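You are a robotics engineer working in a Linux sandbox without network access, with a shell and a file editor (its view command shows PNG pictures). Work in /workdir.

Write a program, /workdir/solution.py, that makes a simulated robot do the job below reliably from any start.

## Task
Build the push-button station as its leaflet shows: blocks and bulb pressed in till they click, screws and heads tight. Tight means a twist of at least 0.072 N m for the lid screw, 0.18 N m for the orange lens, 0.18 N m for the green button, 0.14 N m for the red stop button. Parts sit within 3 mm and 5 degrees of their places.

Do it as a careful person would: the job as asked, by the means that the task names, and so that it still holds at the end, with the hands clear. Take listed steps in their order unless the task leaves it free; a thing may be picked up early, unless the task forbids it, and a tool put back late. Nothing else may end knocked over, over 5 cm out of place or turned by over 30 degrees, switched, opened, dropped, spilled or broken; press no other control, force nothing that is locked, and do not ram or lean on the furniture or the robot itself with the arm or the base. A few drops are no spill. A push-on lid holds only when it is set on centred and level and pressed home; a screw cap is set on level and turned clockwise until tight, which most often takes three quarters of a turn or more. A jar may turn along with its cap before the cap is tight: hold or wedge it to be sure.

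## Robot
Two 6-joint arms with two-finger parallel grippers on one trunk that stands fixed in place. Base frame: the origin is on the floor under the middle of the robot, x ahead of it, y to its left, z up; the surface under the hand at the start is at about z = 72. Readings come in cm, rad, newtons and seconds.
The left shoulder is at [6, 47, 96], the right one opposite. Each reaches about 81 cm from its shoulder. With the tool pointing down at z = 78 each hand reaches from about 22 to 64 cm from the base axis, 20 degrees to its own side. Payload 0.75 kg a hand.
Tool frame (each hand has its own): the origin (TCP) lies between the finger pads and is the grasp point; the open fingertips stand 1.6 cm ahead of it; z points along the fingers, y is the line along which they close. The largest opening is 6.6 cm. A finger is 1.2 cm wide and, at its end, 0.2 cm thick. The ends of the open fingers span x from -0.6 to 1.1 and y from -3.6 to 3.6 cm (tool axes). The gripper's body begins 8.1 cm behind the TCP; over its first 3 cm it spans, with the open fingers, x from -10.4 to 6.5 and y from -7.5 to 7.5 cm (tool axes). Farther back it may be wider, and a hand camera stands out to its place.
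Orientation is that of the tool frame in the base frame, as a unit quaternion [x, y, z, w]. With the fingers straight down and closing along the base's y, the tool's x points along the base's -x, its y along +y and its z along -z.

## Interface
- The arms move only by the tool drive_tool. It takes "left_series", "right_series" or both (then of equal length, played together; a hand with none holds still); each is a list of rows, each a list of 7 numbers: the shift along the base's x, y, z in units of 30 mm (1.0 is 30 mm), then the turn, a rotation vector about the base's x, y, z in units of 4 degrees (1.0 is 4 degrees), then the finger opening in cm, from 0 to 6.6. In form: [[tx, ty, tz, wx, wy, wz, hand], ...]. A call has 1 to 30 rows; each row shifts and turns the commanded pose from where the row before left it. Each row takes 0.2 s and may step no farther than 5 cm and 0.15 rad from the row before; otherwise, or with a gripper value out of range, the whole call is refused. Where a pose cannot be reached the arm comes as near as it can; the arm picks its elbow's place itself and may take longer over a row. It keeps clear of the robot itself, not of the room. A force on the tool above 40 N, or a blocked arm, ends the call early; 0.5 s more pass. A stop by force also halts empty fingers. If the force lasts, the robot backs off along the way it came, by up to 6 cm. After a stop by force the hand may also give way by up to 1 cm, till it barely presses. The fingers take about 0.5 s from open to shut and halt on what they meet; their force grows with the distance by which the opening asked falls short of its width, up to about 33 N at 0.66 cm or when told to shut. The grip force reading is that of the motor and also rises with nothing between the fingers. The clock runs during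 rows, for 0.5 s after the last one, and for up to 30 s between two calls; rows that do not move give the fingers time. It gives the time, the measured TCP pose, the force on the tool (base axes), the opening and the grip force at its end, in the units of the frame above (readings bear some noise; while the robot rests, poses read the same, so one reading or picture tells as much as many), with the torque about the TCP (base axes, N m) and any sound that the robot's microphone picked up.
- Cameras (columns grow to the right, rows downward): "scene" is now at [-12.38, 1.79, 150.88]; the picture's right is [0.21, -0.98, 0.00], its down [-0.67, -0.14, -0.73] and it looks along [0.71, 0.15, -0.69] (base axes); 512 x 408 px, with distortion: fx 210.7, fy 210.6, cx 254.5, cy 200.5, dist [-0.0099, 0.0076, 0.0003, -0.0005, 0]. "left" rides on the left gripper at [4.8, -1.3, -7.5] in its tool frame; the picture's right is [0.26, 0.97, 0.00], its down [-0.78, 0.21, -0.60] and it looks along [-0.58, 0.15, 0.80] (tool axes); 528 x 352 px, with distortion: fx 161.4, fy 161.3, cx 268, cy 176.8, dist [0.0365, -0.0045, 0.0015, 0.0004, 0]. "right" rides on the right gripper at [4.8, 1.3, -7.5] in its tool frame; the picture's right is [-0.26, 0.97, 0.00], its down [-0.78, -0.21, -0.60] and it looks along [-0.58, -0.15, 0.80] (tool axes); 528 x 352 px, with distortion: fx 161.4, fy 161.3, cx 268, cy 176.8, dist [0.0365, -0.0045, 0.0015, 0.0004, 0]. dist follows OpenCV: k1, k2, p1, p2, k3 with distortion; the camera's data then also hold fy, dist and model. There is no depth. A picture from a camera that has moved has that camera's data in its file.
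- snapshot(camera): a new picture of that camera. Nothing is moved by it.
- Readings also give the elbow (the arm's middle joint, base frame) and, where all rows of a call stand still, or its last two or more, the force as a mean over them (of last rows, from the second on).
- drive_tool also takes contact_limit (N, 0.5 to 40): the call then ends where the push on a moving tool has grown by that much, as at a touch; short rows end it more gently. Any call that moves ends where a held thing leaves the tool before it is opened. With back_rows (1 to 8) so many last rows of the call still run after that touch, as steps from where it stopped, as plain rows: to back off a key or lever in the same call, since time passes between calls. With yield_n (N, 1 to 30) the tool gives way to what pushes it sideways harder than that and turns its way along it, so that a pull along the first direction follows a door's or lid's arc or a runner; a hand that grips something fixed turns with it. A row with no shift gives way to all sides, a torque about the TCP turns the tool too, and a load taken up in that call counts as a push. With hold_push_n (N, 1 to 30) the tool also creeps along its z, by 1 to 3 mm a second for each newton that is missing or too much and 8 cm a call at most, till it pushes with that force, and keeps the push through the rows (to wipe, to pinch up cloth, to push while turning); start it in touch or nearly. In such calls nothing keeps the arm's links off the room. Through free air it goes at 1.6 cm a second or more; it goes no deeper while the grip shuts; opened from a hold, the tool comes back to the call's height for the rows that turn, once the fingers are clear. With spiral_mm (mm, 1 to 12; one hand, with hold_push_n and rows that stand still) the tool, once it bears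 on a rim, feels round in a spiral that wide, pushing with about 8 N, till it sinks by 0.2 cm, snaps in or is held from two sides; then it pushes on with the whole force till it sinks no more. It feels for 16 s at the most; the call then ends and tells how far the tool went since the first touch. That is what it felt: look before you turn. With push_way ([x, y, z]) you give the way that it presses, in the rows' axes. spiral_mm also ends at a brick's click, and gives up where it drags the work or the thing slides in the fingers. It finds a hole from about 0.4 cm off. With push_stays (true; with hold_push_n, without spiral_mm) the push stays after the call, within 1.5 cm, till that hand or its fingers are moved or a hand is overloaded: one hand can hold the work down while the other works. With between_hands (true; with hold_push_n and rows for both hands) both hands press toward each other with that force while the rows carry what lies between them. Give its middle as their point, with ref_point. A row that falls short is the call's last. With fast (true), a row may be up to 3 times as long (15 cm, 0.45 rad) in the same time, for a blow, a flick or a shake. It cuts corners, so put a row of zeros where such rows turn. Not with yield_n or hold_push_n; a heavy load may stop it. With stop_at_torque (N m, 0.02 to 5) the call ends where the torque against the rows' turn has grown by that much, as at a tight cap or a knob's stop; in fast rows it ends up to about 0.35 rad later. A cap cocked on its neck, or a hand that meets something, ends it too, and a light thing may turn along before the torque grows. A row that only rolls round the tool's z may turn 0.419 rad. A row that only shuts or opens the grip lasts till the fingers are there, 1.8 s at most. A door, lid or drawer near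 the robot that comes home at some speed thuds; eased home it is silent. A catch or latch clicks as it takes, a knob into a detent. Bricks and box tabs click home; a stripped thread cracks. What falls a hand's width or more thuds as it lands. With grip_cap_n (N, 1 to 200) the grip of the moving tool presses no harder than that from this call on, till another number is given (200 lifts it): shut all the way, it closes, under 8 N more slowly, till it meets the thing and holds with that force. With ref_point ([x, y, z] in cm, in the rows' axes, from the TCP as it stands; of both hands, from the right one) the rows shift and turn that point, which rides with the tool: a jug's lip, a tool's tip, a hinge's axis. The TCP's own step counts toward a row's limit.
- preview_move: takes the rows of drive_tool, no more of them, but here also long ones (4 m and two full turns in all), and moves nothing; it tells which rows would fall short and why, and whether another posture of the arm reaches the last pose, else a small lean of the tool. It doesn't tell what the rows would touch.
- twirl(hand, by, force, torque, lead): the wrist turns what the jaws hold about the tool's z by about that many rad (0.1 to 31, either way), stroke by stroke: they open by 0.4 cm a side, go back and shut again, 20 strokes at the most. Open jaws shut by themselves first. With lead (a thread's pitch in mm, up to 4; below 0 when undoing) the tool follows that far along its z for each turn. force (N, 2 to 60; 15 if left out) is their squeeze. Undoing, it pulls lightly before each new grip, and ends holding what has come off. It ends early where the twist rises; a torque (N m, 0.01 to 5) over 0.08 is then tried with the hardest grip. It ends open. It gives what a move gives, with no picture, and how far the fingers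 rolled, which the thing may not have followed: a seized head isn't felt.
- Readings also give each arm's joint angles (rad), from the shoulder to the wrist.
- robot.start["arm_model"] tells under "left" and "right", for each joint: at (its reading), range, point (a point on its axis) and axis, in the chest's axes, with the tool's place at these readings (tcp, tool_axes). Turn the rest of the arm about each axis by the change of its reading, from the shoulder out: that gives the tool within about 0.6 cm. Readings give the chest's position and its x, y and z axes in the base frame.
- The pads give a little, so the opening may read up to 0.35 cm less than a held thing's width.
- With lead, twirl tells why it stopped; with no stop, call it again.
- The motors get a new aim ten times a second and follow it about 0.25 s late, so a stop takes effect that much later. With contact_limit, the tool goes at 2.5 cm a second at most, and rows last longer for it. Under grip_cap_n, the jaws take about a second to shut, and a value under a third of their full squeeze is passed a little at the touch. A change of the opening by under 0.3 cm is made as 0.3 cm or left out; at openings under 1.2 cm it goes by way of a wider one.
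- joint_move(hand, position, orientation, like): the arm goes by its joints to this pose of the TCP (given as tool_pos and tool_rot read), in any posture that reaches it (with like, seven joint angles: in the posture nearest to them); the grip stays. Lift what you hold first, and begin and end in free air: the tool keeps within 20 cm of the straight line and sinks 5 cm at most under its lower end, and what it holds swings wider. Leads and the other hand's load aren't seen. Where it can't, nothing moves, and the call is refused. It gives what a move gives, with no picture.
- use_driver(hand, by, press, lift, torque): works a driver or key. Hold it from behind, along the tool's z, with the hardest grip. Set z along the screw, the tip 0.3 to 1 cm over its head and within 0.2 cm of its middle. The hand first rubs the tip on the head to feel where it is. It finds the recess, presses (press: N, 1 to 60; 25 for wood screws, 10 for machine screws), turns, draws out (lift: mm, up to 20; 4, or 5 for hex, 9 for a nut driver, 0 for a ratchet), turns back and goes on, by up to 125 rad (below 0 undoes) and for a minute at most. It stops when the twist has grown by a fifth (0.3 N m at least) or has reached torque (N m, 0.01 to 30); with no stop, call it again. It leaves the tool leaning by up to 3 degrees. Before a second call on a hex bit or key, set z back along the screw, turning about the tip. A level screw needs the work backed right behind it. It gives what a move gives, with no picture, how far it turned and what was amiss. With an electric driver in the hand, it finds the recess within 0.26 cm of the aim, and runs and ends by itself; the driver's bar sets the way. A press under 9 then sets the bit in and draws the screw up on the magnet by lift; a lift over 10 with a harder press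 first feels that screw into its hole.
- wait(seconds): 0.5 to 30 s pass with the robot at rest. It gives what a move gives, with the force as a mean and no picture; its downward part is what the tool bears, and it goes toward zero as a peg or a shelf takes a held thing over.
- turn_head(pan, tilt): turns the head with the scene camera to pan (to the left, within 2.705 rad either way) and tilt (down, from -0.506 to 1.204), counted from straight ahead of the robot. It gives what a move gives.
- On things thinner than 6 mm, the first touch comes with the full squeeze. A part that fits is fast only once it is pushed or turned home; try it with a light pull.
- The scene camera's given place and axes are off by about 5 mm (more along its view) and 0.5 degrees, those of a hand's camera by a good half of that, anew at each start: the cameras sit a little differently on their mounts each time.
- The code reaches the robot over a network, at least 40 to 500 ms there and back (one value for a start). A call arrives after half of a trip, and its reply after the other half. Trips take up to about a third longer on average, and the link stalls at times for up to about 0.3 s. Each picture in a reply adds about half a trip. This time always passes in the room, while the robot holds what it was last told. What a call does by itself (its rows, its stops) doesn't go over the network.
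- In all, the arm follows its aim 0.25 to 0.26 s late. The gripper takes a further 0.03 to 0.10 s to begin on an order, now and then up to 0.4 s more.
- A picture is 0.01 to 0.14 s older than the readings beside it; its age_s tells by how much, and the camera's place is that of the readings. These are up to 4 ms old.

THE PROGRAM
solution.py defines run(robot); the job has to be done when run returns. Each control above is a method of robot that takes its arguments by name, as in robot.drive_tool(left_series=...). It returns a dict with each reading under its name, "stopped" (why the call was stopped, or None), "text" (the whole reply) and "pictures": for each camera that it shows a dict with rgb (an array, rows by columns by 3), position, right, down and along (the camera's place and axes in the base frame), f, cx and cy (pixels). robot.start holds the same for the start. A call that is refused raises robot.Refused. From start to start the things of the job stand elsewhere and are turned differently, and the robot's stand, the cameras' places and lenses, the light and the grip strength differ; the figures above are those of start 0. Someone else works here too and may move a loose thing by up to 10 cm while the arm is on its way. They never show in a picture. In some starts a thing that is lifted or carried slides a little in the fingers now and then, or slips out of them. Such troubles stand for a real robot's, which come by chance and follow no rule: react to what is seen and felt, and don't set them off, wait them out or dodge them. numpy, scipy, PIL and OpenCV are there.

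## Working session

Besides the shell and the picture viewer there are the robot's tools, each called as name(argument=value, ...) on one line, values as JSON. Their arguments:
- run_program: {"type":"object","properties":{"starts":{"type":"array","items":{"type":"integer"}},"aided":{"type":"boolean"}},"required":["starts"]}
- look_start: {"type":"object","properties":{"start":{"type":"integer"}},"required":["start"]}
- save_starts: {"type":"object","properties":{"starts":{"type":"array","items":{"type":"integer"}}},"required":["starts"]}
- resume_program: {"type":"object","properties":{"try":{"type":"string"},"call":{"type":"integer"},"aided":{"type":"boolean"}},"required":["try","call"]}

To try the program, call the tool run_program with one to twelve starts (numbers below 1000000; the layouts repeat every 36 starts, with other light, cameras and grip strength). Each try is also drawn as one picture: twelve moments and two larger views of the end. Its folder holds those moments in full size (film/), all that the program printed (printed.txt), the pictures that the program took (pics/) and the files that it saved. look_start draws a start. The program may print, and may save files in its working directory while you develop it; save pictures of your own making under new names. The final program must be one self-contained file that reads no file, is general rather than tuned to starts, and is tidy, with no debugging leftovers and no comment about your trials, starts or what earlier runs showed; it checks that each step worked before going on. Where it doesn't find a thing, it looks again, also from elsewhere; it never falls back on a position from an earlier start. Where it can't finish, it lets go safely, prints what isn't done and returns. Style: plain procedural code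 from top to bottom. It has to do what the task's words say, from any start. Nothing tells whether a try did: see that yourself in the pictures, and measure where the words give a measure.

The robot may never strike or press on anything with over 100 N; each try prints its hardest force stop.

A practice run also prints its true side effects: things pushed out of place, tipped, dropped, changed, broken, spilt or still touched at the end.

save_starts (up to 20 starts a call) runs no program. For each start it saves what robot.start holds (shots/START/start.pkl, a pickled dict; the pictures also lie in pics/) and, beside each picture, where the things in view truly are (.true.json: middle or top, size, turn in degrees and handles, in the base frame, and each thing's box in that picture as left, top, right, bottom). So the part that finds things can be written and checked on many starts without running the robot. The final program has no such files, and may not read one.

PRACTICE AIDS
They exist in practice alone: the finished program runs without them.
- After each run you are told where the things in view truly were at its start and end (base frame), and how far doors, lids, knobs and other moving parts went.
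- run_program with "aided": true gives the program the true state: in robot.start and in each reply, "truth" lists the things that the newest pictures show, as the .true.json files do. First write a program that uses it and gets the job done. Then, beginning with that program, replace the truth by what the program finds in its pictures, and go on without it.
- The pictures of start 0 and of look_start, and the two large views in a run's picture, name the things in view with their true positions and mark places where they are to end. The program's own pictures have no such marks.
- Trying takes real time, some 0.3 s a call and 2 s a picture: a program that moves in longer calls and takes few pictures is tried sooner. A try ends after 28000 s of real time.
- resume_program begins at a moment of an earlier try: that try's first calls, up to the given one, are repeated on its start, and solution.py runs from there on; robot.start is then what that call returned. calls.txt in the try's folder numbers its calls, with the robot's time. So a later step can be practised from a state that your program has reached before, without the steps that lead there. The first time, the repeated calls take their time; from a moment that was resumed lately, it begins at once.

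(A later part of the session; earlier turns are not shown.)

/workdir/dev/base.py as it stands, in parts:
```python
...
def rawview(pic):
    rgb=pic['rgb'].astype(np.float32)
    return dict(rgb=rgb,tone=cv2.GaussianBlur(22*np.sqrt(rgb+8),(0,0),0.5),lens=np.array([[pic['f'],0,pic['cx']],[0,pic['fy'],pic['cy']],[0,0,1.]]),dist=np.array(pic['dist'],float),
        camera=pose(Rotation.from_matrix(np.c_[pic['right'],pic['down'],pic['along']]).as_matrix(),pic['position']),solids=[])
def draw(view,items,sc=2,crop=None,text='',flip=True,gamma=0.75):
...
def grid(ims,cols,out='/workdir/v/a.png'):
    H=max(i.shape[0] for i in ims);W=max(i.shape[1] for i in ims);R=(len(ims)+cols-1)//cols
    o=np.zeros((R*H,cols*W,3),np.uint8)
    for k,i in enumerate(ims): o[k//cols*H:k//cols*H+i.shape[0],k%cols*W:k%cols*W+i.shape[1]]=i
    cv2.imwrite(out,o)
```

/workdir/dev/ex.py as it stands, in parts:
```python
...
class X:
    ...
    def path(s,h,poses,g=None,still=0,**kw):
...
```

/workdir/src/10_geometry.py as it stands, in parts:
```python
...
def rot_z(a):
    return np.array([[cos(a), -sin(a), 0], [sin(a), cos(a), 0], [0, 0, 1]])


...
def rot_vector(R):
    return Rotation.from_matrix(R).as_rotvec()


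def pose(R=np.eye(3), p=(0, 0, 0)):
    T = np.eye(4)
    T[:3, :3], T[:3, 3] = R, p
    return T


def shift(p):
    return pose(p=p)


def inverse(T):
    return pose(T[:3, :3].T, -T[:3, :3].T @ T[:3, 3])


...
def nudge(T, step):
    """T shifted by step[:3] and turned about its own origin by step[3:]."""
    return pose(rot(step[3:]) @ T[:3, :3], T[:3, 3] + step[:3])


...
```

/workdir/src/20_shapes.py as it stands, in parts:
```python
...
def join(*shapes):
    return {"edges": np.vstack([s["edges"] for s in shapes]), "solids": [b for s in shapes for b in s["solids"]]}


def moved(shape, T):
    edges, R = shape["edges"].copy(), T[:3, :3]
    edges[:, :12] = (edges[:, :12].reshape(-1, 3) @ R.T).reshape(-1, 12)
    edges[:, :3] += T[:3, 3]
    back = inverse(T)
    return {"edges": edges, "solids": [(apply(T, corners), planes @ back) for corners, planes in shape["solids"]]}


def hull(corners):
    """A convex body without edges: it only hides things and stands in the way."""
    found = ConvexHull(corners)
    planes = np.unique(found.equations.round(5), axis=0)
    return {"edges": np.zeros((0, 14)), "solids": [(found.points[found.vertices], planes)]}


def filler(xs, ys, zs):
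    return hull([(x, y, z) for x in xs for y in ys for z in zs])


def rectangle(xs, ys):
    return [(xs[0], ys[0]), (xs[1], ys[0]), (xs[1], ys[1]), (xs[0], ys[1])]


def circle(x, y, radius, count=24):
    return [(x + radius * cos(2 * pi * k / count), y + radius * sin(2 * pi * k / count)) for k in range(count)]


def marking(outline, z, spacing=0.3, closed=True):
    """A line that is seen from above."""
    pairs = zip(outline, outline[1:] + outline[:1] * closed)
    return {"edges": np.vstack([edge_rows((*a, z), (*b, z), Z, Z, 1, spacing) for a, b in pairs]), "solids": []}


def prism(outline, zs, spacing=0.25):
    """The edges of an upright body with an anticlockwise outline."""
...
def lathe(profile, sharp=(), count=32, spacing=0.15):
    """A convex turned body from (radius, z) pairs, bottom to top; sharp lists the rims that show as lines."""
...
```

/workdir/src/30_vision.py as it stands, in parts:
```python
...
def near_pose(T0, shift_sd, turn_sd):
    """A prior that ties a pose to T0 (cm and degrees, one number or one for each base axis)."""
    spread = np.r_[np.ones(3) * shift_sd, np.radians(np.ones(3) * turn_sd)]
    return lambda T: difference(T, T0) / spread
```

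View /workdir/v/a.png

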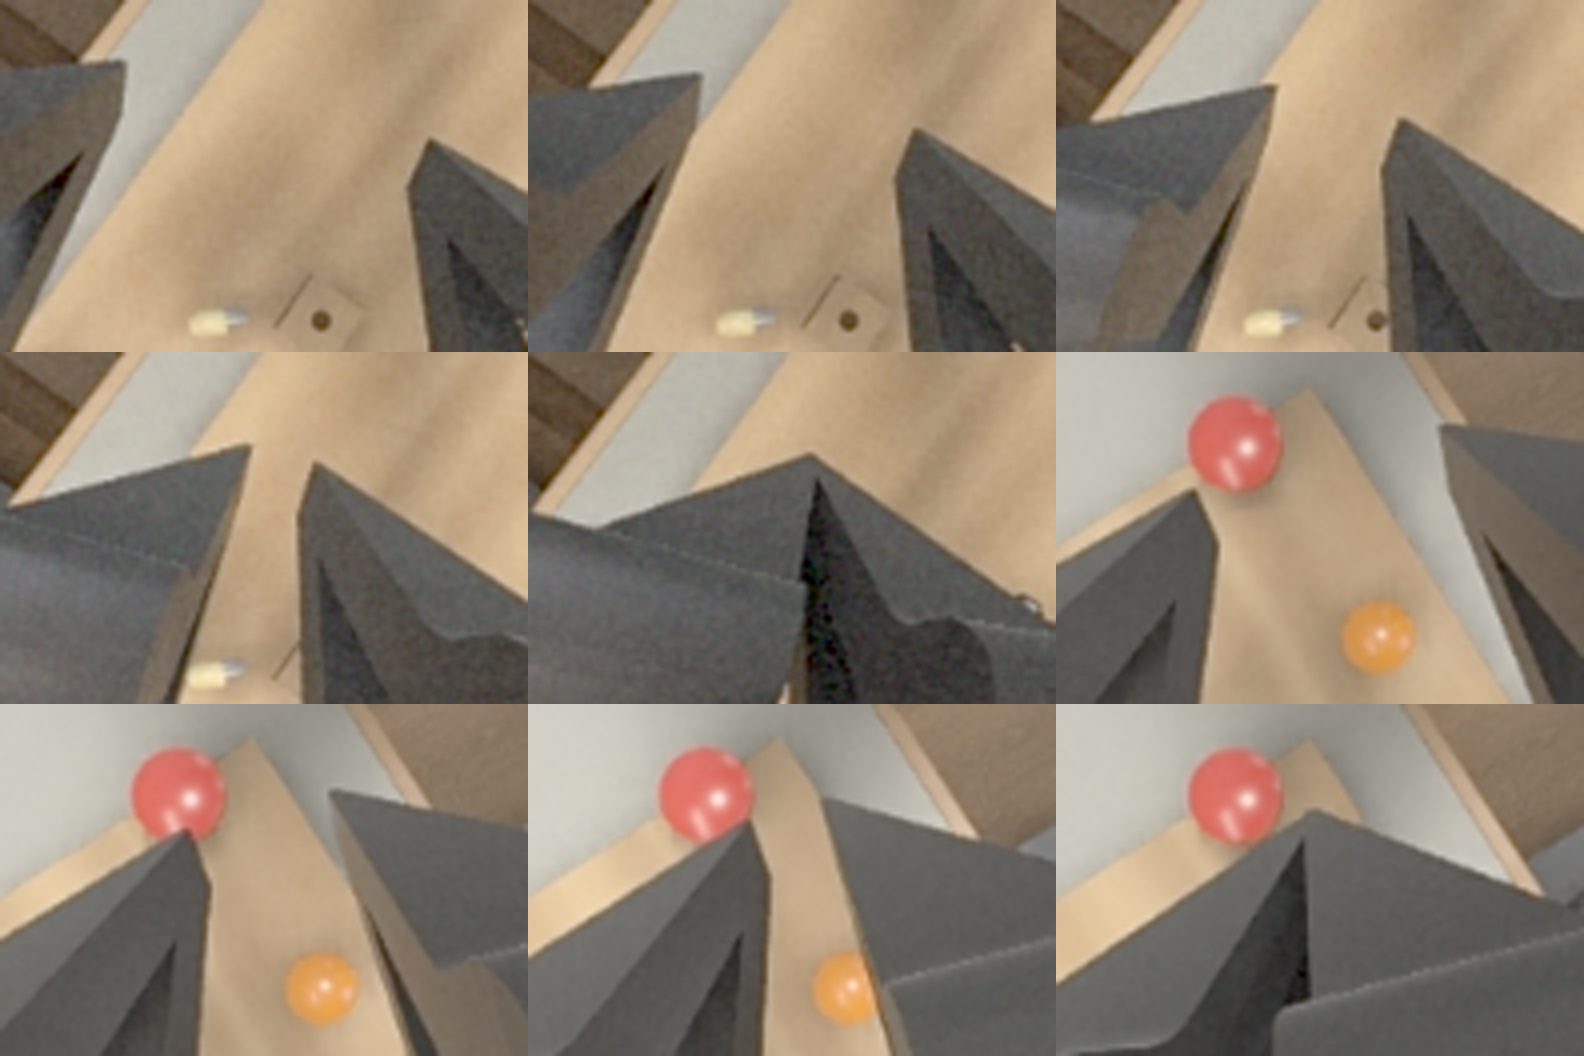

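```bash
cd /workdir/dev; cat > mdl.py <<'E'
from base import *
MOUNT={'left':pose(Rotation.from_euler('ZXY',[75.16,-36.62,0],degrees=True).as_matrix(),[4.93,-1.35,-7.43]),
       'right':pose(Rotation.from_euler('ZXY',[104.84,-36.64,0],degrees=True).as_matrix(),[4.86,1.16,-7.48])}
def fingermask(g):
    out=[]
    for s in (1,-1):
        P=[(1.25,-.35,1.8),(-.1,-.35,1.9),(1.25,.6,1.8),(-.1,.6,1.9),(-1.6,.3,-5.4),(2.25,.15,-3.5),(2.25,2.3,-3.5),(-1.6,2.7,-5.4)]
        Q=[(2.25,.15,-3.5),(2.25,2.6,-3.5),(2.9,.3,-4.4),(2.9,2.8,-4.4),(2.7,.4,-6.9),(2.7,2.9,-6.9),(-1.6,.4,-6.9),(-1.6,2.9,-6.9),(-1.6,.3,-5.4)]
        for A in (P,Q): out+=hull((np.array(A)+[0,g/2,0])*[1,s,1])['solids']
    out+=filler((-2,1.5),(-8,8),(-9,-6.6))['solids']
    return {'edges':np.zeros((0,14)),'solids':out}
_fm={}
def logview(r):
    h=r['cam']; v=rawview(r['pictures'][h]); v['hand']=h
    if h!='scene':
        g=round(r['state'][h+'_finger_gap'],1)
        if g not in _fm: _fm[g]=fingermask(g)
        v['gap']=r['state'][h+'_finger_gap']; v['mask']=moved(_fm[g],inverse(MOUNT[h])); v['read']=v['camera']; setcam(v,v['camera'])
    return v
def setcam(v,C):
    v['camera']=C
    if 'mask' in v: v['solids']=moved(v['mask'],C)['solids']
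D=dict(bz=0.9,pt=0.5,cx=0.0,cw=2.9,cl=8.8,ch=3.5,iw=2.5,il=6.6,hx=0.0,hy=7.7,hr=0.25,sp=4.4,sx=0.0,sw=2.0,sl=1.0,sw2=2.25,sl2=1.25,sz=1.2,
       lw=2.9,ll=8.8,lh=3.1,kx=0.5,kr=1.0,ki=0.7,kh=3.9,kp=4.4,lhx=0.0,lhy=7.7,lhr=0.27,pw=5.5,pl=11.5)
if os.path.exists('/workdir/dev/dims.json'): D.update(json.load(open('/workdir/dev/dims.json')))
def board(d): return join(marking(rectangle((-16.5,16.5),(-37,37)),d['bz'],1.0))
def case(d):
    return join(marking(rectangle((-d['pw'],d['pw']),(-d['pl'],d['pl'])),d['pt'],0.4),filler((-5.5,5.5),(-11.5,11.5),(0,d['pt'])),
      prism(rectangle((d['cx']-d['cw'],d['cx']+d['cw']),(-d['cl'],d['cl'])),(d['pt'],d['ch']),0.4),
      *[filler(np.array(sorted((s*d['iw'],s*d['cw'])))+d['cx'],(-d['cl'],d['cl']),(0,d['ch'])) for s in (1,-1)],
      *[filler((d['cx']-d['cw'],d['cx']+d['cw']),sorted((s*d['il'],s*d['cl'])),(0,d['ch'])) for s in (1,-1)],
      *[marking(circle(d['hx'],s*d['hy'],d['hr'],10),d['ch']) for s in (1,-1)])
def lid(d):
    return join(box((-d['lw'],d['lw']),(-d['ll'],d['ll']),(0,d['lh']),0.4),
      *[moved(join(lathe([(d['kr'],d['lh']),(d['kr'],d['kh'])],(0,),24,0.3),marking(circle(0,0,d['ki'],16),d['kh'])),shift((d['kx'],k*d['kp'],0))) for k in (-1,0,1)],
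      *[marking(circle(d['lhx'],s*d['lhy'],d['lhr'],10),d['lh']) for s in (1,-1)])
def truth(L,name):
    for r in L:
        for t in r.get('truth',[]):
            if t['name']==name: return t
def tpose(t,z=None): return pose(rot_z(radians(t['yaw']+90)),[t['centre'][0],t['centre'][1],t['foot_top_z'][0] if z is None else z])
E
cat > c1.py <<'E'
from mdl import *
run=sys.argv[1]
L=pickle.load(open(f'/workdir/runs/{run}/log.pkl','rb'))
S=join(moved(board(D),tpose(truth(L,'button kit board'))),moved(case(D),tpose(truth(L,'station case'))),moved(lid(D),tpose(truth(L,'station lid'))))
ims=[];out={};rng=np.random.default_rng(0)
for i,r in enumerate(L):
    if r['cam']=='scene' or r['tag'] in('grip','leaf') or (r['tag']=='finger' and i not in(0,33)): continue
    v=logview(r); C=v['camera']; Sc=moved(S,inverse(C)); t=time.time(); best=None
    for k in range(12):
        T0=nudge(C,np.r_[0,0,0,rng.normal(0,0.04,3)*(k>0)])
        T,f,n=fit([v],Sc,T0,near_pose(C,1,5),(14,8,4,2))
        if best is None or f>best[1]: best=(T,f,n)
        if best[1]>0.55 and k>1: break
    T,f,n=best
    C2=C@inverse(T)@C
    e=inverse(C@inverse(MOUNT[r['cam']]))@C2@inverse(MOUNT[r['cam']])
    print(i,r['tag'],r['cam'],round(f,2),int(n),'tool err',e[:3,3].round(2),np.degrees(rot_vector(e[:3,:3])).round(1),round((time.time()-t)/(k+1),2))
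    setcam(v,C2); out[i]=(C2,f,n)
    ims.append(draw(v,[(S,np.eye(4))],1.5,text=str(i)))
pickle.dump(out,open(f'/workdir/runs/{run}/cams.pkl','wb'))
grid(ims[1:7],2)
E
python3 c1.py 007_start13
```

```text
0 finger left 0.64 1476 tool err [ 0.61  0.78 -1.1 ] [ 0.3  3.1 -3.5] 0.04
7 cal left 0.9 994 tool err [-0.53  0.38 -0.49] [-2.  -1.5 -3.1] 0.03
8 cal left 0.62 1759 tool err [ 0.38 -0.18 -0.74] [ 2.7 -1.1 -3. ] 0.03
9 cal left 0.78 1369 tool err [ 0.06  0.92 -0.5 ] [-2.1  1.6 -3.1] 0.04
10 cal left 0.77 2008 tool err [-0.35  0.61 -0.68] [-2.6 -0.2 -3.2] 0.04
11 cal left 0.72 1609 tool err [ 0.41  0.53 -0.86] [ 0.2  2.9 -3.3] 0.03
12 cal left 0.75 2027 tool err [ 0.61  0.67 -0.85] [-0.5  2.7 -3.5] 0.04
13 cal left 0.77 1672 tool err [ 0.43 -0.21 -0.8 ] [ 2.5 -1.  -3.2] 0.04
14 cal left 0.71 1764 tool err [-0.21 -0.06 -0.73] [-0.5 -2.4 -3.1] 0.03
15 cal left 0.73 1899 tool err [ 0.62  0.35 -0.76] [ 1.7  2.3 -3.4] 0.03
16 cal left 0.76 1489 tool err [ 0.69  0.33 -1.02] [ 1.   2.6 -3.8] 0.04
17 cal left 0.67 1740 tool err [-0.21  0.66 -0.68] [-2.8  0.6 -3.1] 0.03
18 cal left 0.76 1905 tool err [ 0.16 -0.36 -0.7 ] [ 1.2 -2.5 -3.1] 0.03
19 cal left 0.66 1343 tool err [ 0.47  0.47 -0.87] [ 0.1  2.7 -3.4] 0.04
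20 cal left 0.79 2090 tool err [-0.11  0.45 -0.84] [-2.8  0.7 -3.3] 0.04
21 cal left 0.76 1700 tool err [ 0.1  0.9 -0.9] [-1.9  1.9 -3.4] 0.03
22 cal left 0.79 1832 tool err [-0.44  0.3  -0.47] [-2.1 -1.6 -3.1] 0.04
23 cal left 0.72 1479 tool err [ 0.57  0.53 -0.83] [-0.   2.9 -3.5] 0.04
24 cal left 0.51 1776 tool err [ 0.81  0.38 -0.84] [ 2.1  2.  -3.3] 0.03
25 cal left 0.75 1328 tool err [ 0.72  0.18 -0.97] [ 2.7  1.1 -3.4] 0.05
26 cal left 0.69 2033 tool err [-0.4  -0.07 -0.81] [-0.7 -2.6 -3.4] 0.04
27 cal left 0.64 1413 tool err [-0.06  0.87 -0.44] [-2.   1.3 -3. ] 0.03
28 cal left 0.62 1385 tool err [ 0.65  1.36 -0.74] [ 1.6  2.3 -3.1] 0.03
29 cal left 0.76 1726 tool err [ 0.44  0.44 -0.82] [ 0.8  2.7 -3.3] 0.03
30 cal left 0.78 1603 tool err [ 0.28 -0.38 -0.75] [ 1.8 -2.3 -3.3] 0.04
31 cal left 0.8 1451 tool err [ 0.14  0.97 -0.98] [-2.1  1.8 -3.5] 0.04
32 cal left 0.81 1850 tool err [-0.49 -0.18 -0.32] [-0.6 -2.6 -3. ] 0.04
33 finger right 0.75 397 tool err [ 0.28 -0.22  0.61] [-4.9  1.4 -3.4] 0.02
40 cal right 0.71 1665 tool err [-0.12 -0.49  0.31] [-2.2  3.1 -1.5] 0.04
41 cal right 0.67 1460 tool err [-0.05  0.83  0.44] [-1.5 -3.7 -1.2] 0.03
42 cal right 0.64 1358 tool err [-0.58 -0.31  0.  ] [-2.   2.2  0.7] 0.02
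43 cal right 0.78 1718 tool err [-0.57 -0.26  0.09] [-0.6  3.5 -1.3] 0.03
44 cal right 0.66 1609 tool err [-0.7  -0.58  0.77] [ 0.9  3.7 -0.7] 0.03
45 cal right 0.65 1941 tool err [1.07 0.88 1.09] [-3.6  0.4  0.4] 0.04
46 cal right 0.78 1652 tool err [-0.22 -0.46  0.57] [-2.5  3.  -1.9] 0.04
47 cal right 0.62 1834 tool err [0.57 0.4  0.73] [-3.5 -0.9 -0.6] 0.05
48 cal right 0.71 1467 tool err [ 0.26 -0.13  0.29] [-3.9  1.5 -1.8] 0.04
49 cal right 0.73 1848 tool err [-0.82 -0.47  0.7 ] [ 1.4  3.2 -1.2] 0.04
50 cal right 0.67 1786 tool err [-0.79 -0.49  0.69] [ 1.2  3.3 -0.8] 0.04
51 cal right 0.59 1586 tool err [-0.74  0.39 -0.26] [1.5 3.6 0.5] 0.03
52 cal right 0.76 1624 tool err [0.35 0.42 0.27] [-3.5 -1.7 -2.2] 0.05
53 cal right 0.61 1541 tool err [0.81 0.14 1.01] [-3.2  0.9 -0.3] 0.03
54 cal right 0.56 2245 tool err [ 0.6  -0.43  1.1 ] [-2.7  2.6 -0.9] 0.04
55 cal right 0.74 951 tool err [-0.28  0.96  0.27] [ 2.4 -3.8 -1.5] 0.03
56 cal right 0.64 1398 tool err [ 0.07 -0.42  0.17] [-2.9  1.7  0.3] 0.04
57 cal right 0.59 1301 tool err [ 0.19 -0.4   0.44] [-3.2  2.4 -0.8] 0.03
58 cal right 0.7 1909 tool err [ 0.31 -0.41  0.63] [-3.4  1.9 -0.9] 0.05
59 cal right 0.62 1478 tool err [-0.62 -0.68  0.34] [ 0.2  3.9 -2.9] 0.03
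60 cal right 0.64 1119 tool err [-0.54 -0.54  0.24] [-0.2  4.1 -1.3] 0.02
61 cal right 0.72 1585 tool err [0.21 1.03 0.63] [-1.4 -2.8 -0.2] 0.04
62 cal right 0.62 1672 tool err [0.27 0.34 0.18] [-2.8 -2.2 -0.8] 0.03
63 cal right 0.78 1798 tool err [-0.69  1.18  0.64] [ 1.3 -2.6 -0.2] 0.04
64 cal right 0.69 1673 tool err [0.35 0.09 0.33] [-3.6 -0.5 -0.3] 0.04
65 cal right 0.7 1477 tool err [ 1.05 -0.18  1.02] [-3.1  2.1 -0.1] 0.05
82 press left 0.67 813 tool err [ 0.44  0.45 -0.59] [-0.1  2.3 -3. ] 0.02
83 press left 0.68 806 tool err [ 0.43  0.45 -0.59] [-0.1  2.3 -3. ] 0.02
84 press left 0.66 804 tool err [ 0.44  0.43 -0.61] [-0.1  2.3 -3. ] 0.02
85 press left 0.68 800 tool err [ 0.47  0.53 -0.71] [ 0.3  2.9 -2.9] 0.02
86 press left 0.67 749 tool err [ 0.42  0.45 -0.55] [ 0.1  2.4 -2.9] 0.02
87 press left 0.63 762 tool err [ 0.46  0.52 -0.59] [ 0.3  2.7 -2.9] 0.02
88 press left 0.61 748 tool err [ 0.4   0.45 -0.52] [ 0.2  2.4 -2.7] 0.02
89 press left 0.63 737 tool err [ 0.44  0.42 -0.61] [ 0.1  2.5 -2.9] 0.01
90 press left 0.63 772 tool err [ 0.44  0.43 -0.59] [ 0.2  2.4 -2.8] 0.03
```

View /workdir/v/a.png

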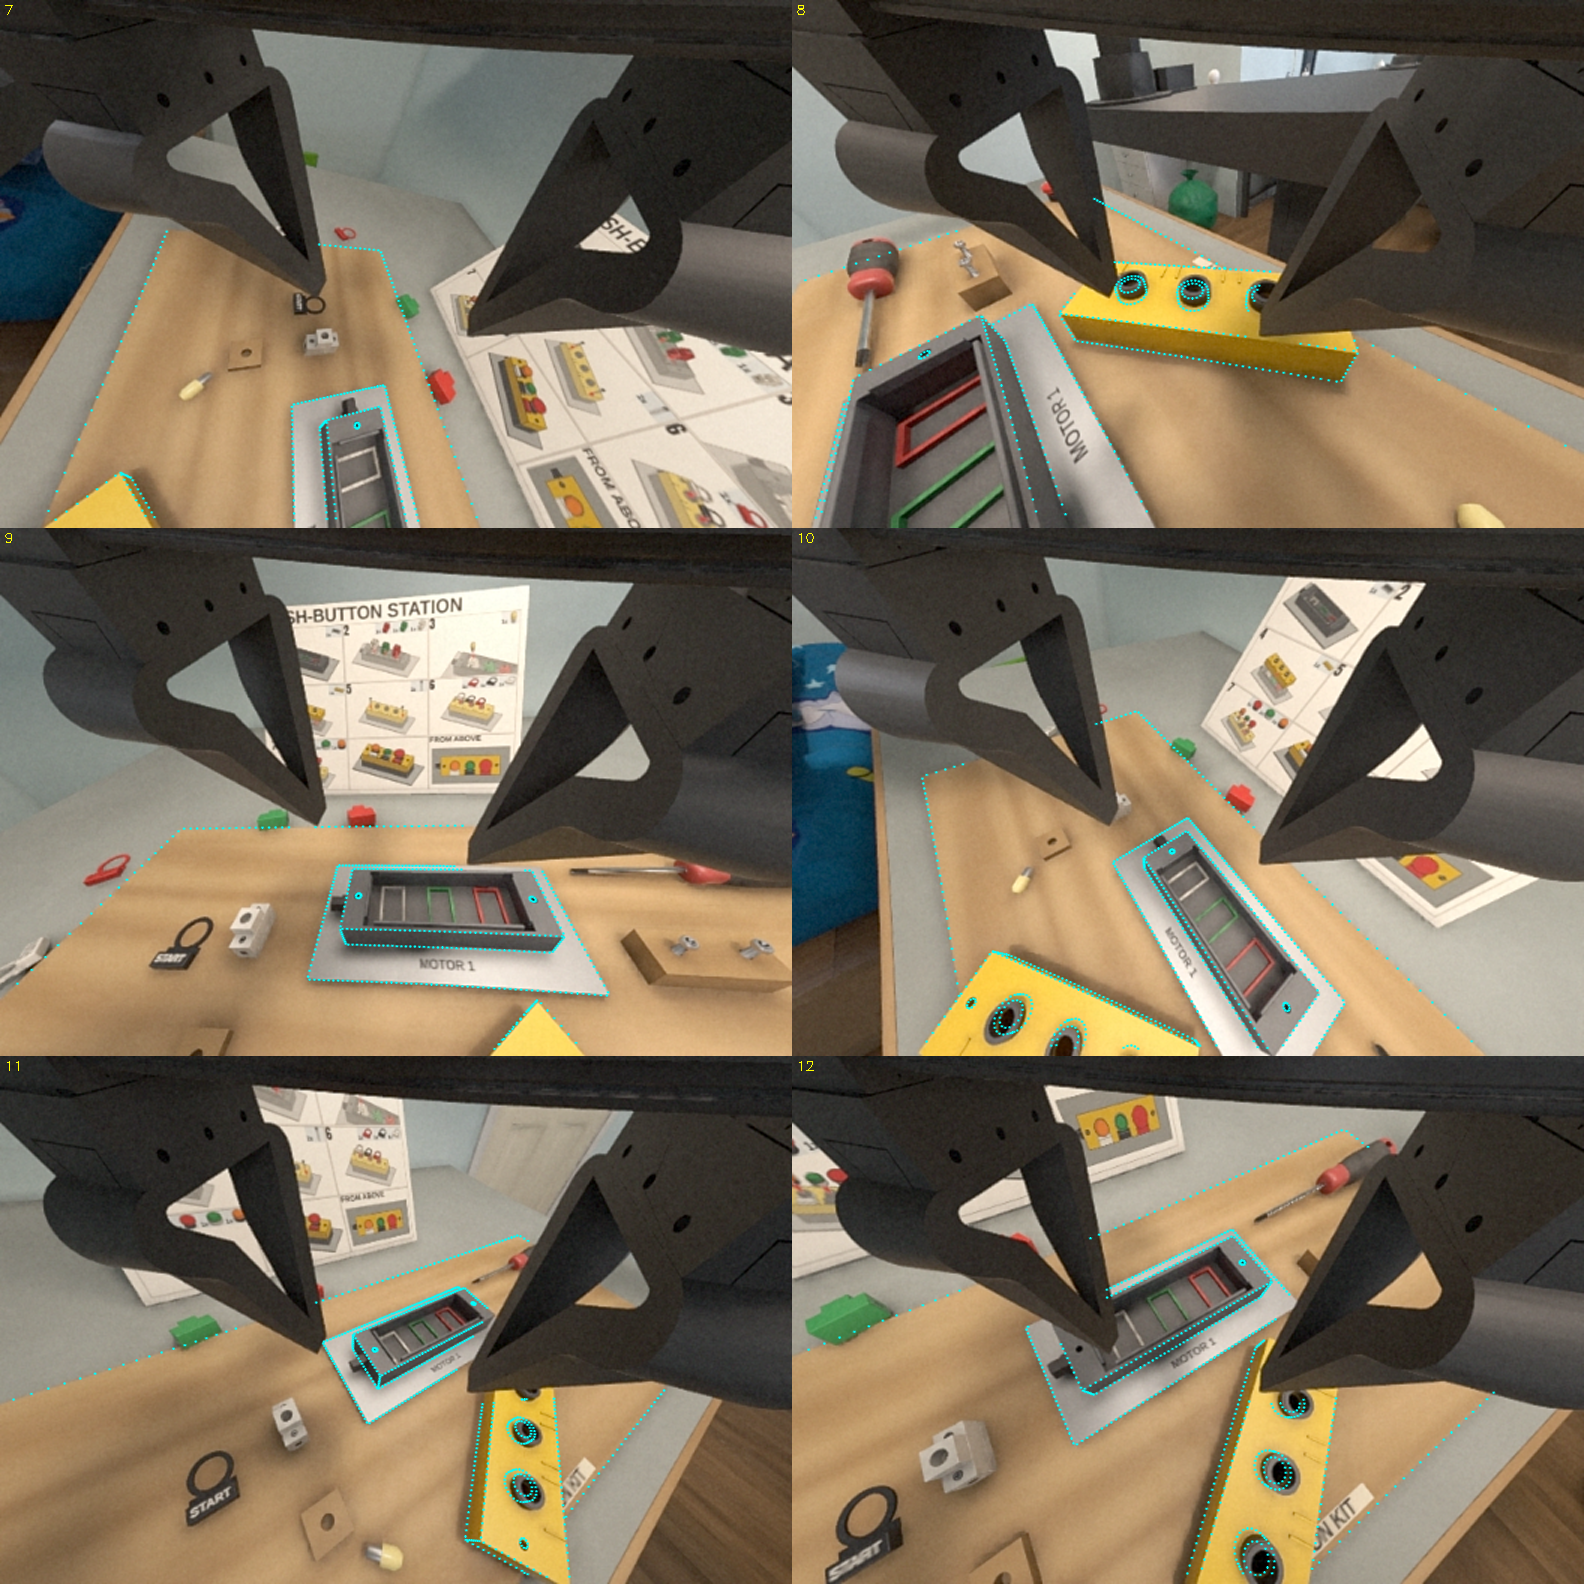

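```bash
cd /workdir && ls . src dev runs && wc -l src/* dev/*.py && cat src/10_geometry.py
```

```text
.:
dev
pics
runs
shots
solution.py
src
start0
v

dev:
__pycache__
a1.py
a2.py
base.py
c1.py
ex.py
f1.py
f2.py
kin.py
mdl.py
mont.py
show.py
tr.py
tr2.py

runs:
003_start7
004_start7
005_start7
006_start2
006_start7
006_start8
007_start10
007_start13
007_start20
007_start3

src:
00_head.py
10_geometry.py
20_shapes.py
30_vision.py
    8 src/00_head.py
   99 src/10_geometry.py
   81 src/20_shapes.py
  137 src/30_vision.py
   26 dev/a1.py
   13 dev/a2.py
   31 dev/base.py
   21 dev/c1.py
   51 dev/ex.py
    9 dev/f1.py
   49 dev/f2.py
   48 dev/kin.py
   41 dev/mdl.py
   15 dev/mont.py
   20 dev/show.py
   11 dev/tr.py
   15 dev/tr2.py
  675 total
# ---------------------------------------------------------------- poses and arm geometry

X, Y, Z = np.eye(3)
SIDE = {"left": 1.0, "right": -1.0}
UPPER_ARM, FOREARM, HAND = np.array([5.955, 0.0, 30.0]), 30.0, 19.975
JOINT_LOW = np.array([-3.054, -1.815, 0.035, -3.054, -1.832, -3.054])
JOINT_HIGH = np.array([3.054, 1.2217, 3.106, 3.054, 2.199, 3.054])


def unit(v):
    return np.asarray(v, float) / (np.linalg.norm(v, axis=-1, keepdims=True) + 1e-12)


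def rot_x(a):
    return np.array([[1, 0, 0], [0, cos(a), -sin(a)], [0, sin(a), cos(a)]])


def rot_y(a):
    return np.array([[cos(a), 0, sin(a)], [0, 1, 0], [-sin(a), 0, cos(a)]])


def rot_z(a):
    return np.array([[cos(a), -sin(a), 0], [sin(a), cos(a), 0], [0, 0, 1]])


def rot(vector):
    return cv2.Rodrigues(np.asarray(vector, float))[0]


def rot_vector(R):
    return Rotation.from_matrix(R).as_rotvec()


def pose(R=np.eye(3), p=(0, 0, 0)):
    T = np.eye(4)
    T[:3, :3], T[:3, 3] = R, p
    return T


def shift(p):
    return pose(p=p)


def inverse(T):
    return pose(T[:3, :3].T, -T[:3, :3].T @ T[:3, 3])


def apply(T, points):
    return np.asarray(points, float) @ T[:3, :3].T + T[:3, 3]


def nudge(T, step):
    """T shifted by step[:3] and turned about its own origin by step[3:]."""
    return pose(rot(step[3:]) @ T[:3, :3], T[:3, 3] + step[:3])


def difference(A, B):
    """The step that nudges B onto A."""
    return np.r_[A[:3, 3] - B[:3, 3], rot_vector(A[:3, :3] @ B[:3, :3].T)]


def shoulder(hand):
    return np.array([6.0, 47.0 * SIDE[hand], 96.0])


def arm_chain(hand, q):
    """The tool pose, and the axis and a point of each joint."""
    way = -SIDE[hand]
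    waist = rot_z(way * q[0])
    elbow = shoulder(hand) + waist @ rot_y(q[1]) @ UPPER_ARM
    forearm = waist @ rot_y(q[1] + q[2]) @ rot_z(way * q[3])
    wrist = elbow + FOREARM * forearm[:, 2]
    tool = forearm @ rot_y(q[4]) @ rot_z(way * q[5])
    axes = [way * Z, waist[:, 1], waist[:, 1], way * forearm[:, 2], forearm[:, 1], way * tool[:, 2]]
    points = [shoulder(hand), shoulder(hand), elbow, wrist, wrist, wrist]
    return pose(tool, wrist + HAND * tool[:, 2]), np.array(axes), np.array(points)


def forward(hand, q):
    return arm_chain(hand, q)[0]


def jacobian(hand, q):
    T, axes, points = arm_chain(hand, q)
    return np.vstack([np.cross(axes, T[:3, 3] - points).T, axes.T])


def joints_for(hand, T):
    """Joint angles (elbow up, wrist bent down) for a tool pose, or None beyond the arm's length."""
    way, upper, bend = -SIDE[hand], hypot(UPPER_ARM[0], UPPER_ARM[2]), atan2(UPPER_ARM[0], UPPER_ARM[2])
    wrist = T[:3, 3] - HAND * T[:3, 2] - shoulder(hand)
    fold = (wrist @ wrist - upper ** 2 - FOREARM ** 2) / (2 * upper * FOREARM)
    if abs(fold) > 1:
        return None
    fold, heading = acos(fold), atan2(wrist[1], wrist[0])
    lean = atan2(hypot(wrist[0], wrist[1]), wrist[2]) - atan2(FOREARM * sin(fold), upper + FOREARM * cos(fold))
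    M = (rot_z(heading) @ rot_y(lean + fold)).T @ T[:3, :3]
    return np.array([way * heading, lean - bend, fold + bend, way * atan2(M[1, 2], M[0, 2]),
                     atan2(hypot(M[0, 2], M[1, 2]), M[2, 2]), way * atan2(M[2, 1], -M[2, 0])])
```

```bash
cd /workdir && cat src/00_head.py src/20_shapes.py src/30_vision.py
```

```text
"""Builds the push-button station: blocks, bulb, lid, screws, legend plates and heads, in the leaflet's order."""

from math import acos, atan2, cos, degrees, hypot, pi, radians, sin

import cv2
import numpy as np
from scipy.spatial import ConvexHull
from scipy.spatial.transform import Rotation
# ---------------------------------------------------------------- shapes
# A shape has "edges" (rows of point, direction, the two face normals, sharpness and length)
# and "solids" (convex bodies, as their corners and their face planes).

def edge_rows(a, b, normal_1, normal_2, sharp, spacing):
    a, b = np.asarray(a, float), np.asarray(b, float)
    length = np.linalg.norm(b - a)
    count = max(1, round(length / spacing))
    points = a + np.outer((np.arange(count) + 0.5) / count, b - a)
    return np.c_[points, np.tile(np.r_[unit(b - a), normal_1, normal_2, sharp, length / count], (count, 1))]


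def join(*shapes):
    return {"edges": np.vstack([s["edges"] for s in shapes]), "solids": [b for s in shapes for b in s["solids"]]}


def moved(shape, T):
    edges, R = shape["edges"].copy(), T[:3, :3]
    edges[:, :12] = (edges[:, :12].reshape(-1, 3) @ R.T).reshape(-1, 12)
    edges[:, :3] += T[:3, 3]
    back = inverse(T)
    return {"edges": edges, "solids": [(apply(T, corners), planes @ back) for corners, planes in shape["solids"]]}


def hull(corners):
    """A convex body without edges: it only hides things and stands in the way."""
    found = ConvexHull(corners)
    planes = np.unique(found.equations.round(5), axis=0)
    return {"edges": np.zeros((0, 14)), "solids": [(found.points[found.vertices], planes)]}


def filler(xs, ys, zs):
    return hull([(x, y, z) for x in xs for y in ys for z in zs])


def rectangle(xs, ys):
    return [(xs[0], ys[0]), (xs[1], ys[0]), (xs[1], ys[1]), (xs[0], ys[1])]


def circle(x, y, radius, count=24):
    return [(x + radius * cos(2 * pi * k / count), y + radius * sin(2 * pi * k / count)) for k in range(count)]


def marking(outline, z, spacing=0.3, closed=True):
    """A line that is seen from above."""
    pairs = zip(outline, outline[1:] + outline[:1] * closed)
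    return {"edges": np.vstack([edge_rows((*a, z), (*b, z), Z, Z, 1, spacing) for a, b in pairs]), "solids": []}


def prism(outline, zs, spacing=0.25):
    """The edges of an upright body with an anticlockwise outline."""
    points = np.c_[outline, np.zeros(len(outline))]
    following = np.roll(points, -1, axis=0)
    normals = unit(np.cross(following - points, Z))
    rows = []
    for k, (a, b) in enumerate(zip(points, following)):
        rows += [edge_rows(a + zs[0] * Z, b + zs[0] * Z, normals[k], -Z, 1, spacing),
                 edge_rows(a + zs[1] * Z, b + zs[1] * Z, normals[k], Z, 1, spacing),
                 edge_rows(a + zs[0] * Z, a + zs[1] * Z, normals[k], normals[k - 1], 1, spacing)]
    return {"edges": np.vstack(rows), "solids": []}


def box(xs, ys, zs, spacing=0.25):
    return join(prism(rectangle(xs, ys), zs, spacing), filler(xs, ys, zs))


def lathe(profile, sharp=(), count=32, spacing=0.15):
    """A convex turned body from (radius, z) pairs, bottom to top; sharp lists the rims that show as lines."""
    profile = np.array(profile, float)
    steps = np.diff(profile, axis=0)
    slopes = np.vstack([[0, -1], unit(np.c_[steps[:, 1], -steps[:, 0]]), [0, 1]])
    half = pi / count
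    ahead, behind = rot_z(half), rot_z(-half)
    points = np.c_[profile[:, 0] * (1 + half ** 2 / 3), 0 * profile[:, 0], profile[:, 1]]
    normals = np.c_[slopes[:, 0], 0 * slopes[:, 0], slopes[:, 1]]
    rows = [edge_rows(behind @ p, ahead @ p, normals[k], normals[k + 1], k in sharp, 9) for k, p in enumerate(points)]
    rows += [edge_rows(ahead @ a, ahead @ b, n, ahead @ ahead @ n, 0, spacing)
             for a, b, n in zip(points, points[1:], normals[1:])]
    wedge = {"edges": np.vstack(rows), "solids": []}
    body = hull([(*xy, z) for radius, z in profile for xy in circle(0, 0, radius, 12)])
    return join(body, *[moved(wedge, pose(rot_z(2 * half * k))) for k in range(count)])
# ---------------------------------------------------------------- fitting shapes to pictures
# A view holds a picture, its lens, its camera's pose and the solids that ride in front of it.

def project(view, points):
    """Pixels and depths of points in the base frame."""
    local = (np.asarray(points, float) - view["camera"][:3, 3]) @ view["camera"][:3, :3]
    depth = np.maximum(local[..., 2], 1e-3)
    x, y = np.clip(local[..., 0] / depth, -2.2, 2.2), np.clip(local[..., 1] / depth, -1.6, 1.6)
    k1, k2, p1, p2 = view["dist"][:4]
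    r2 = x * x + y * y
    scale = 1 + k1 * r2 + k2 * r2 * r2
    bent = np.stack([x * scale + 2 * p1 * x * y + p2 * (r2 + 2 * x * x),
                     y * scale + 2 * p2 * x * y + p1 * (r2 + 2 * y * y)], axis=-1)
    return bent * view["lens"].diagonal()[:2] + view["lens"][:2, 2], local[..., 2]


def rays(view, pixels):
    flat = cv2.undistortPoints(np.asarray(pixels, float).reshape(-1, 1, 2), view["lens"], view["dist"])[:, 0]
    return unit(np.c_[flat, np.ones(len(flat))] @ view["camera"][:3, :3].T)


def on_level(view, pixels, z):
    """Where the lines of sight through pixels meet the height z."""
    eye, way = view["camera"][:3, 3], rays(view, pixels)
    return eye + way * ((z - eye[2]) / np.minimum(way[:, 2:], -1e-3))


def in_picture(view, pixels, depth, margin=4):
    rows, columns = view["rgb"].shape[:2]
    return (depth > 2) & (pixels > margin).all(-1) & (pixels < (columns - margin, rows - margin)).all(-1)


def hidden(eye, points, solids, inset=0.02):
    """Which points lie behind or inside one of the solids."""
    covered = np.zeros(len(points), bool)
    sight = points - eye
    way = unit(sight)
    for corners, planes in solids:
        middle = corners.mean(0)
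        radius2, offset = ((corners - middle) ** 2).sum(1).max(), middle - eye
        near = np.flatnonzero(~covered & (offset @ offset - (way @ offset) ** 2 < radius2))
        if len(near):
            rate = sight[near] @ planes[:, :3].T + 1e-12
            crossing = -(planes[:, :3] @ eye + planes[:, 3] + inset) / rate
            enter, leave = np.where(rate < 0, crossing, 0).max(1), np.where(rate > 0, crossing, 1).min(1)
            covered[near] = np.maximum(enter, 0) < np.minimum(leave, 1)
    return covered


def sample(image, pixels):
    return cv2.remap(image, pixels.astype(np.float32), None, cv2.INTER_LINEAR, borderMode=cv2.BORDER_REPLICATE)


def visible_edges(view, shape, T, others=()):
    """Numbers of the edge rows that the camera can see when the shape is at T."""
    edges, eye = shape["edges"], apply(inverse(T), view["camera"][:3, 3])
    sight = eye - edges[:, :3]
    first, second = (sight * edges[:, 6:9]).sum(1) > 0, (sight * edges[:, 9:12]).sum(1) > 0
    keep = np.flatnonzero((first != second) | (first & (edges[:, 12] > 0)))
    keep = keep[in_picture(view, *project(view, apply(T, edges[keep, :3])))]
    keep = keep[~hidden(eye, edges[keep, :3], shape["solids"])]
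    return keep[~hidden(view["camera"][:3, 3], apply(T, edges[keep, :3]), view["solids"] + list(others))]


def edge_pixels(view, edges, T):
    """For edge rows: points, pixels, normals in the picture, and the length in pixels that each stands for."""
    points = apply(T, edges[:, :3])
    pixels = project(view, points)[0]
    along = (project(view, points + 0.01 * edges[:, 3:6] @ T[:3, :3].T)[0] - pixels) / 0.01
    return points, pixels, unit(along[:, ::-1] * (1, -1)), np.linalg.norm(along, axis=1) * edges[:, 13]


def edge_candidates(view, pixels, normals, reach):
    """Offsets along the normals, and strengths (0 to 1), of the three clearest steps in colour near each pixel."""
    steps = np.arange(-reach - 1.5, reach + 1.6, 0.5)
    line = pixels[:, None] + steps[None, :, None] * normals[:, None]
    aside = (normals[:, ::-1] * (1, -1))[:, None]
    strips = [sample(view["tone"], line + k * aside) for k in (-1, 0, 1)]
    profile = sum(strips) / 3
    across = np.linalg.norm(profile[:, 4:] + profile[:, 3:-1] - profile[:, 1:-3] - profile[:, :-4], axis=2) / 3
    along = np.linalg.norm(strips[2] - strips[0], axis=2)[:, 3:-3] / 2
    before, here, after = across[:, :-2], across[:, 1:-1], across[:, 2:]
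    peaks = np.where((here > before) & (here >= after), np.maximum(here - 1.2 * along, 0), 0)
    best = np.argsort(-peaks, axis=1)[:, :3]
    offsets = steps[3:-3] + 0.25 * (after - before) / np.maximum(2 * here - before - after, 1e-6)
    strength = np.take_along_axis(peaks, best, 1)
    return np.take_along_axis(offsets, best, 1).clip(-99, 99), strength ** 2 / (strength ** 2 + 3.0 ** 2)


def pixel_gradient(view, points, pixels, normals):
    """How far each pixel moves along its normal for a shift of its point."""
    return np.stack([((project(view, points + 0.01 * axis)[0] - pixels) * normals).sum(1) / 0.01
                     for axis in np.eye(3)], axis=1)


def fit(views, shape, T, prior, reaches=(6, 3, 2), others=()):
    """Moves a shape from T onto the edges in the views.

    prior(T) gives residuals, in standard deviations, for what else is known about the pose.
    Returns the pose, the share of the visible edges that were found, and their length in pixels.
    """
    found = length = 0.0
    for reach in reaches:
        slopes, offsets, strengths, weights = [], [], [], []
        for view in views:
            edges = shape["edges"][visible_edges(view, shape, T, others)]
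            if len(edges):
                points, pixels, normals, spans = edge_pixels(view, edges, T)
                gradient = pixel_gradient(view, points, pixels, normals)
                offset, strength = edge_candidates(view, pixels, normals, reach)
                slopes.append(np.c_[gradient, np.cross(points - T[:3, 3], gradient)])
                offsets.append(offset)
                strengths.append(strength)
                weights.append(np.minimum(spans, 6))
        if not slopes:
            return T, 0.0, 0.0
        slopes, offsets, strengths, weights = map(np.concatenate, (slopes, offsets, strengths, weights))
        known = prior(T)
        pull = np.stack([(prior(nudge(T, 1e-4 * axis)) - known) / 1e-4 for axis in np.eye(6)], axis=1)
        step = np.zeros(6)
        for width in np.geomspace(0.7 * reach, max(0.2 * reach, 0.5), 6):
            miss = offsets - (slopes @ step)[:, None]
            match = strengths * np.exp(-0.5 * (miss / width) ** 2)
            share = match / (match.sum(1, keepdims=True) + 0.15) * (weights / (6 * width ** 2))[:, None]
            normal = (slopes.T * share.sum(1)) @ slopes + pull.T @ pull + 1e-3 * np.eye(6)
            step = np.linalg.solve(normal, slopes.T @ (share * offsets).sum(1) - pull.T @ known)
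        T = nudge(T, step)
        match = strengths * np.exp(-0.5 * ((offsets - (slopes @ step)[:, None]) / 0.7) ** 2)
        length = weights.sum()
        found = match.max(1) @ weights / (length + 1e-9)
    return T, found, length


def near_pose(T0, shift_sd, turn_sd):
    """A prior that ties a pose to T0 (cm and degrees, one number or one for each base axis)."""
    spread = np.r_[np.ones(3) * shift_sd, np.radians(np.ones(3) * turn_sd)]
    return lambda T: difference(T, T0) / spread
```

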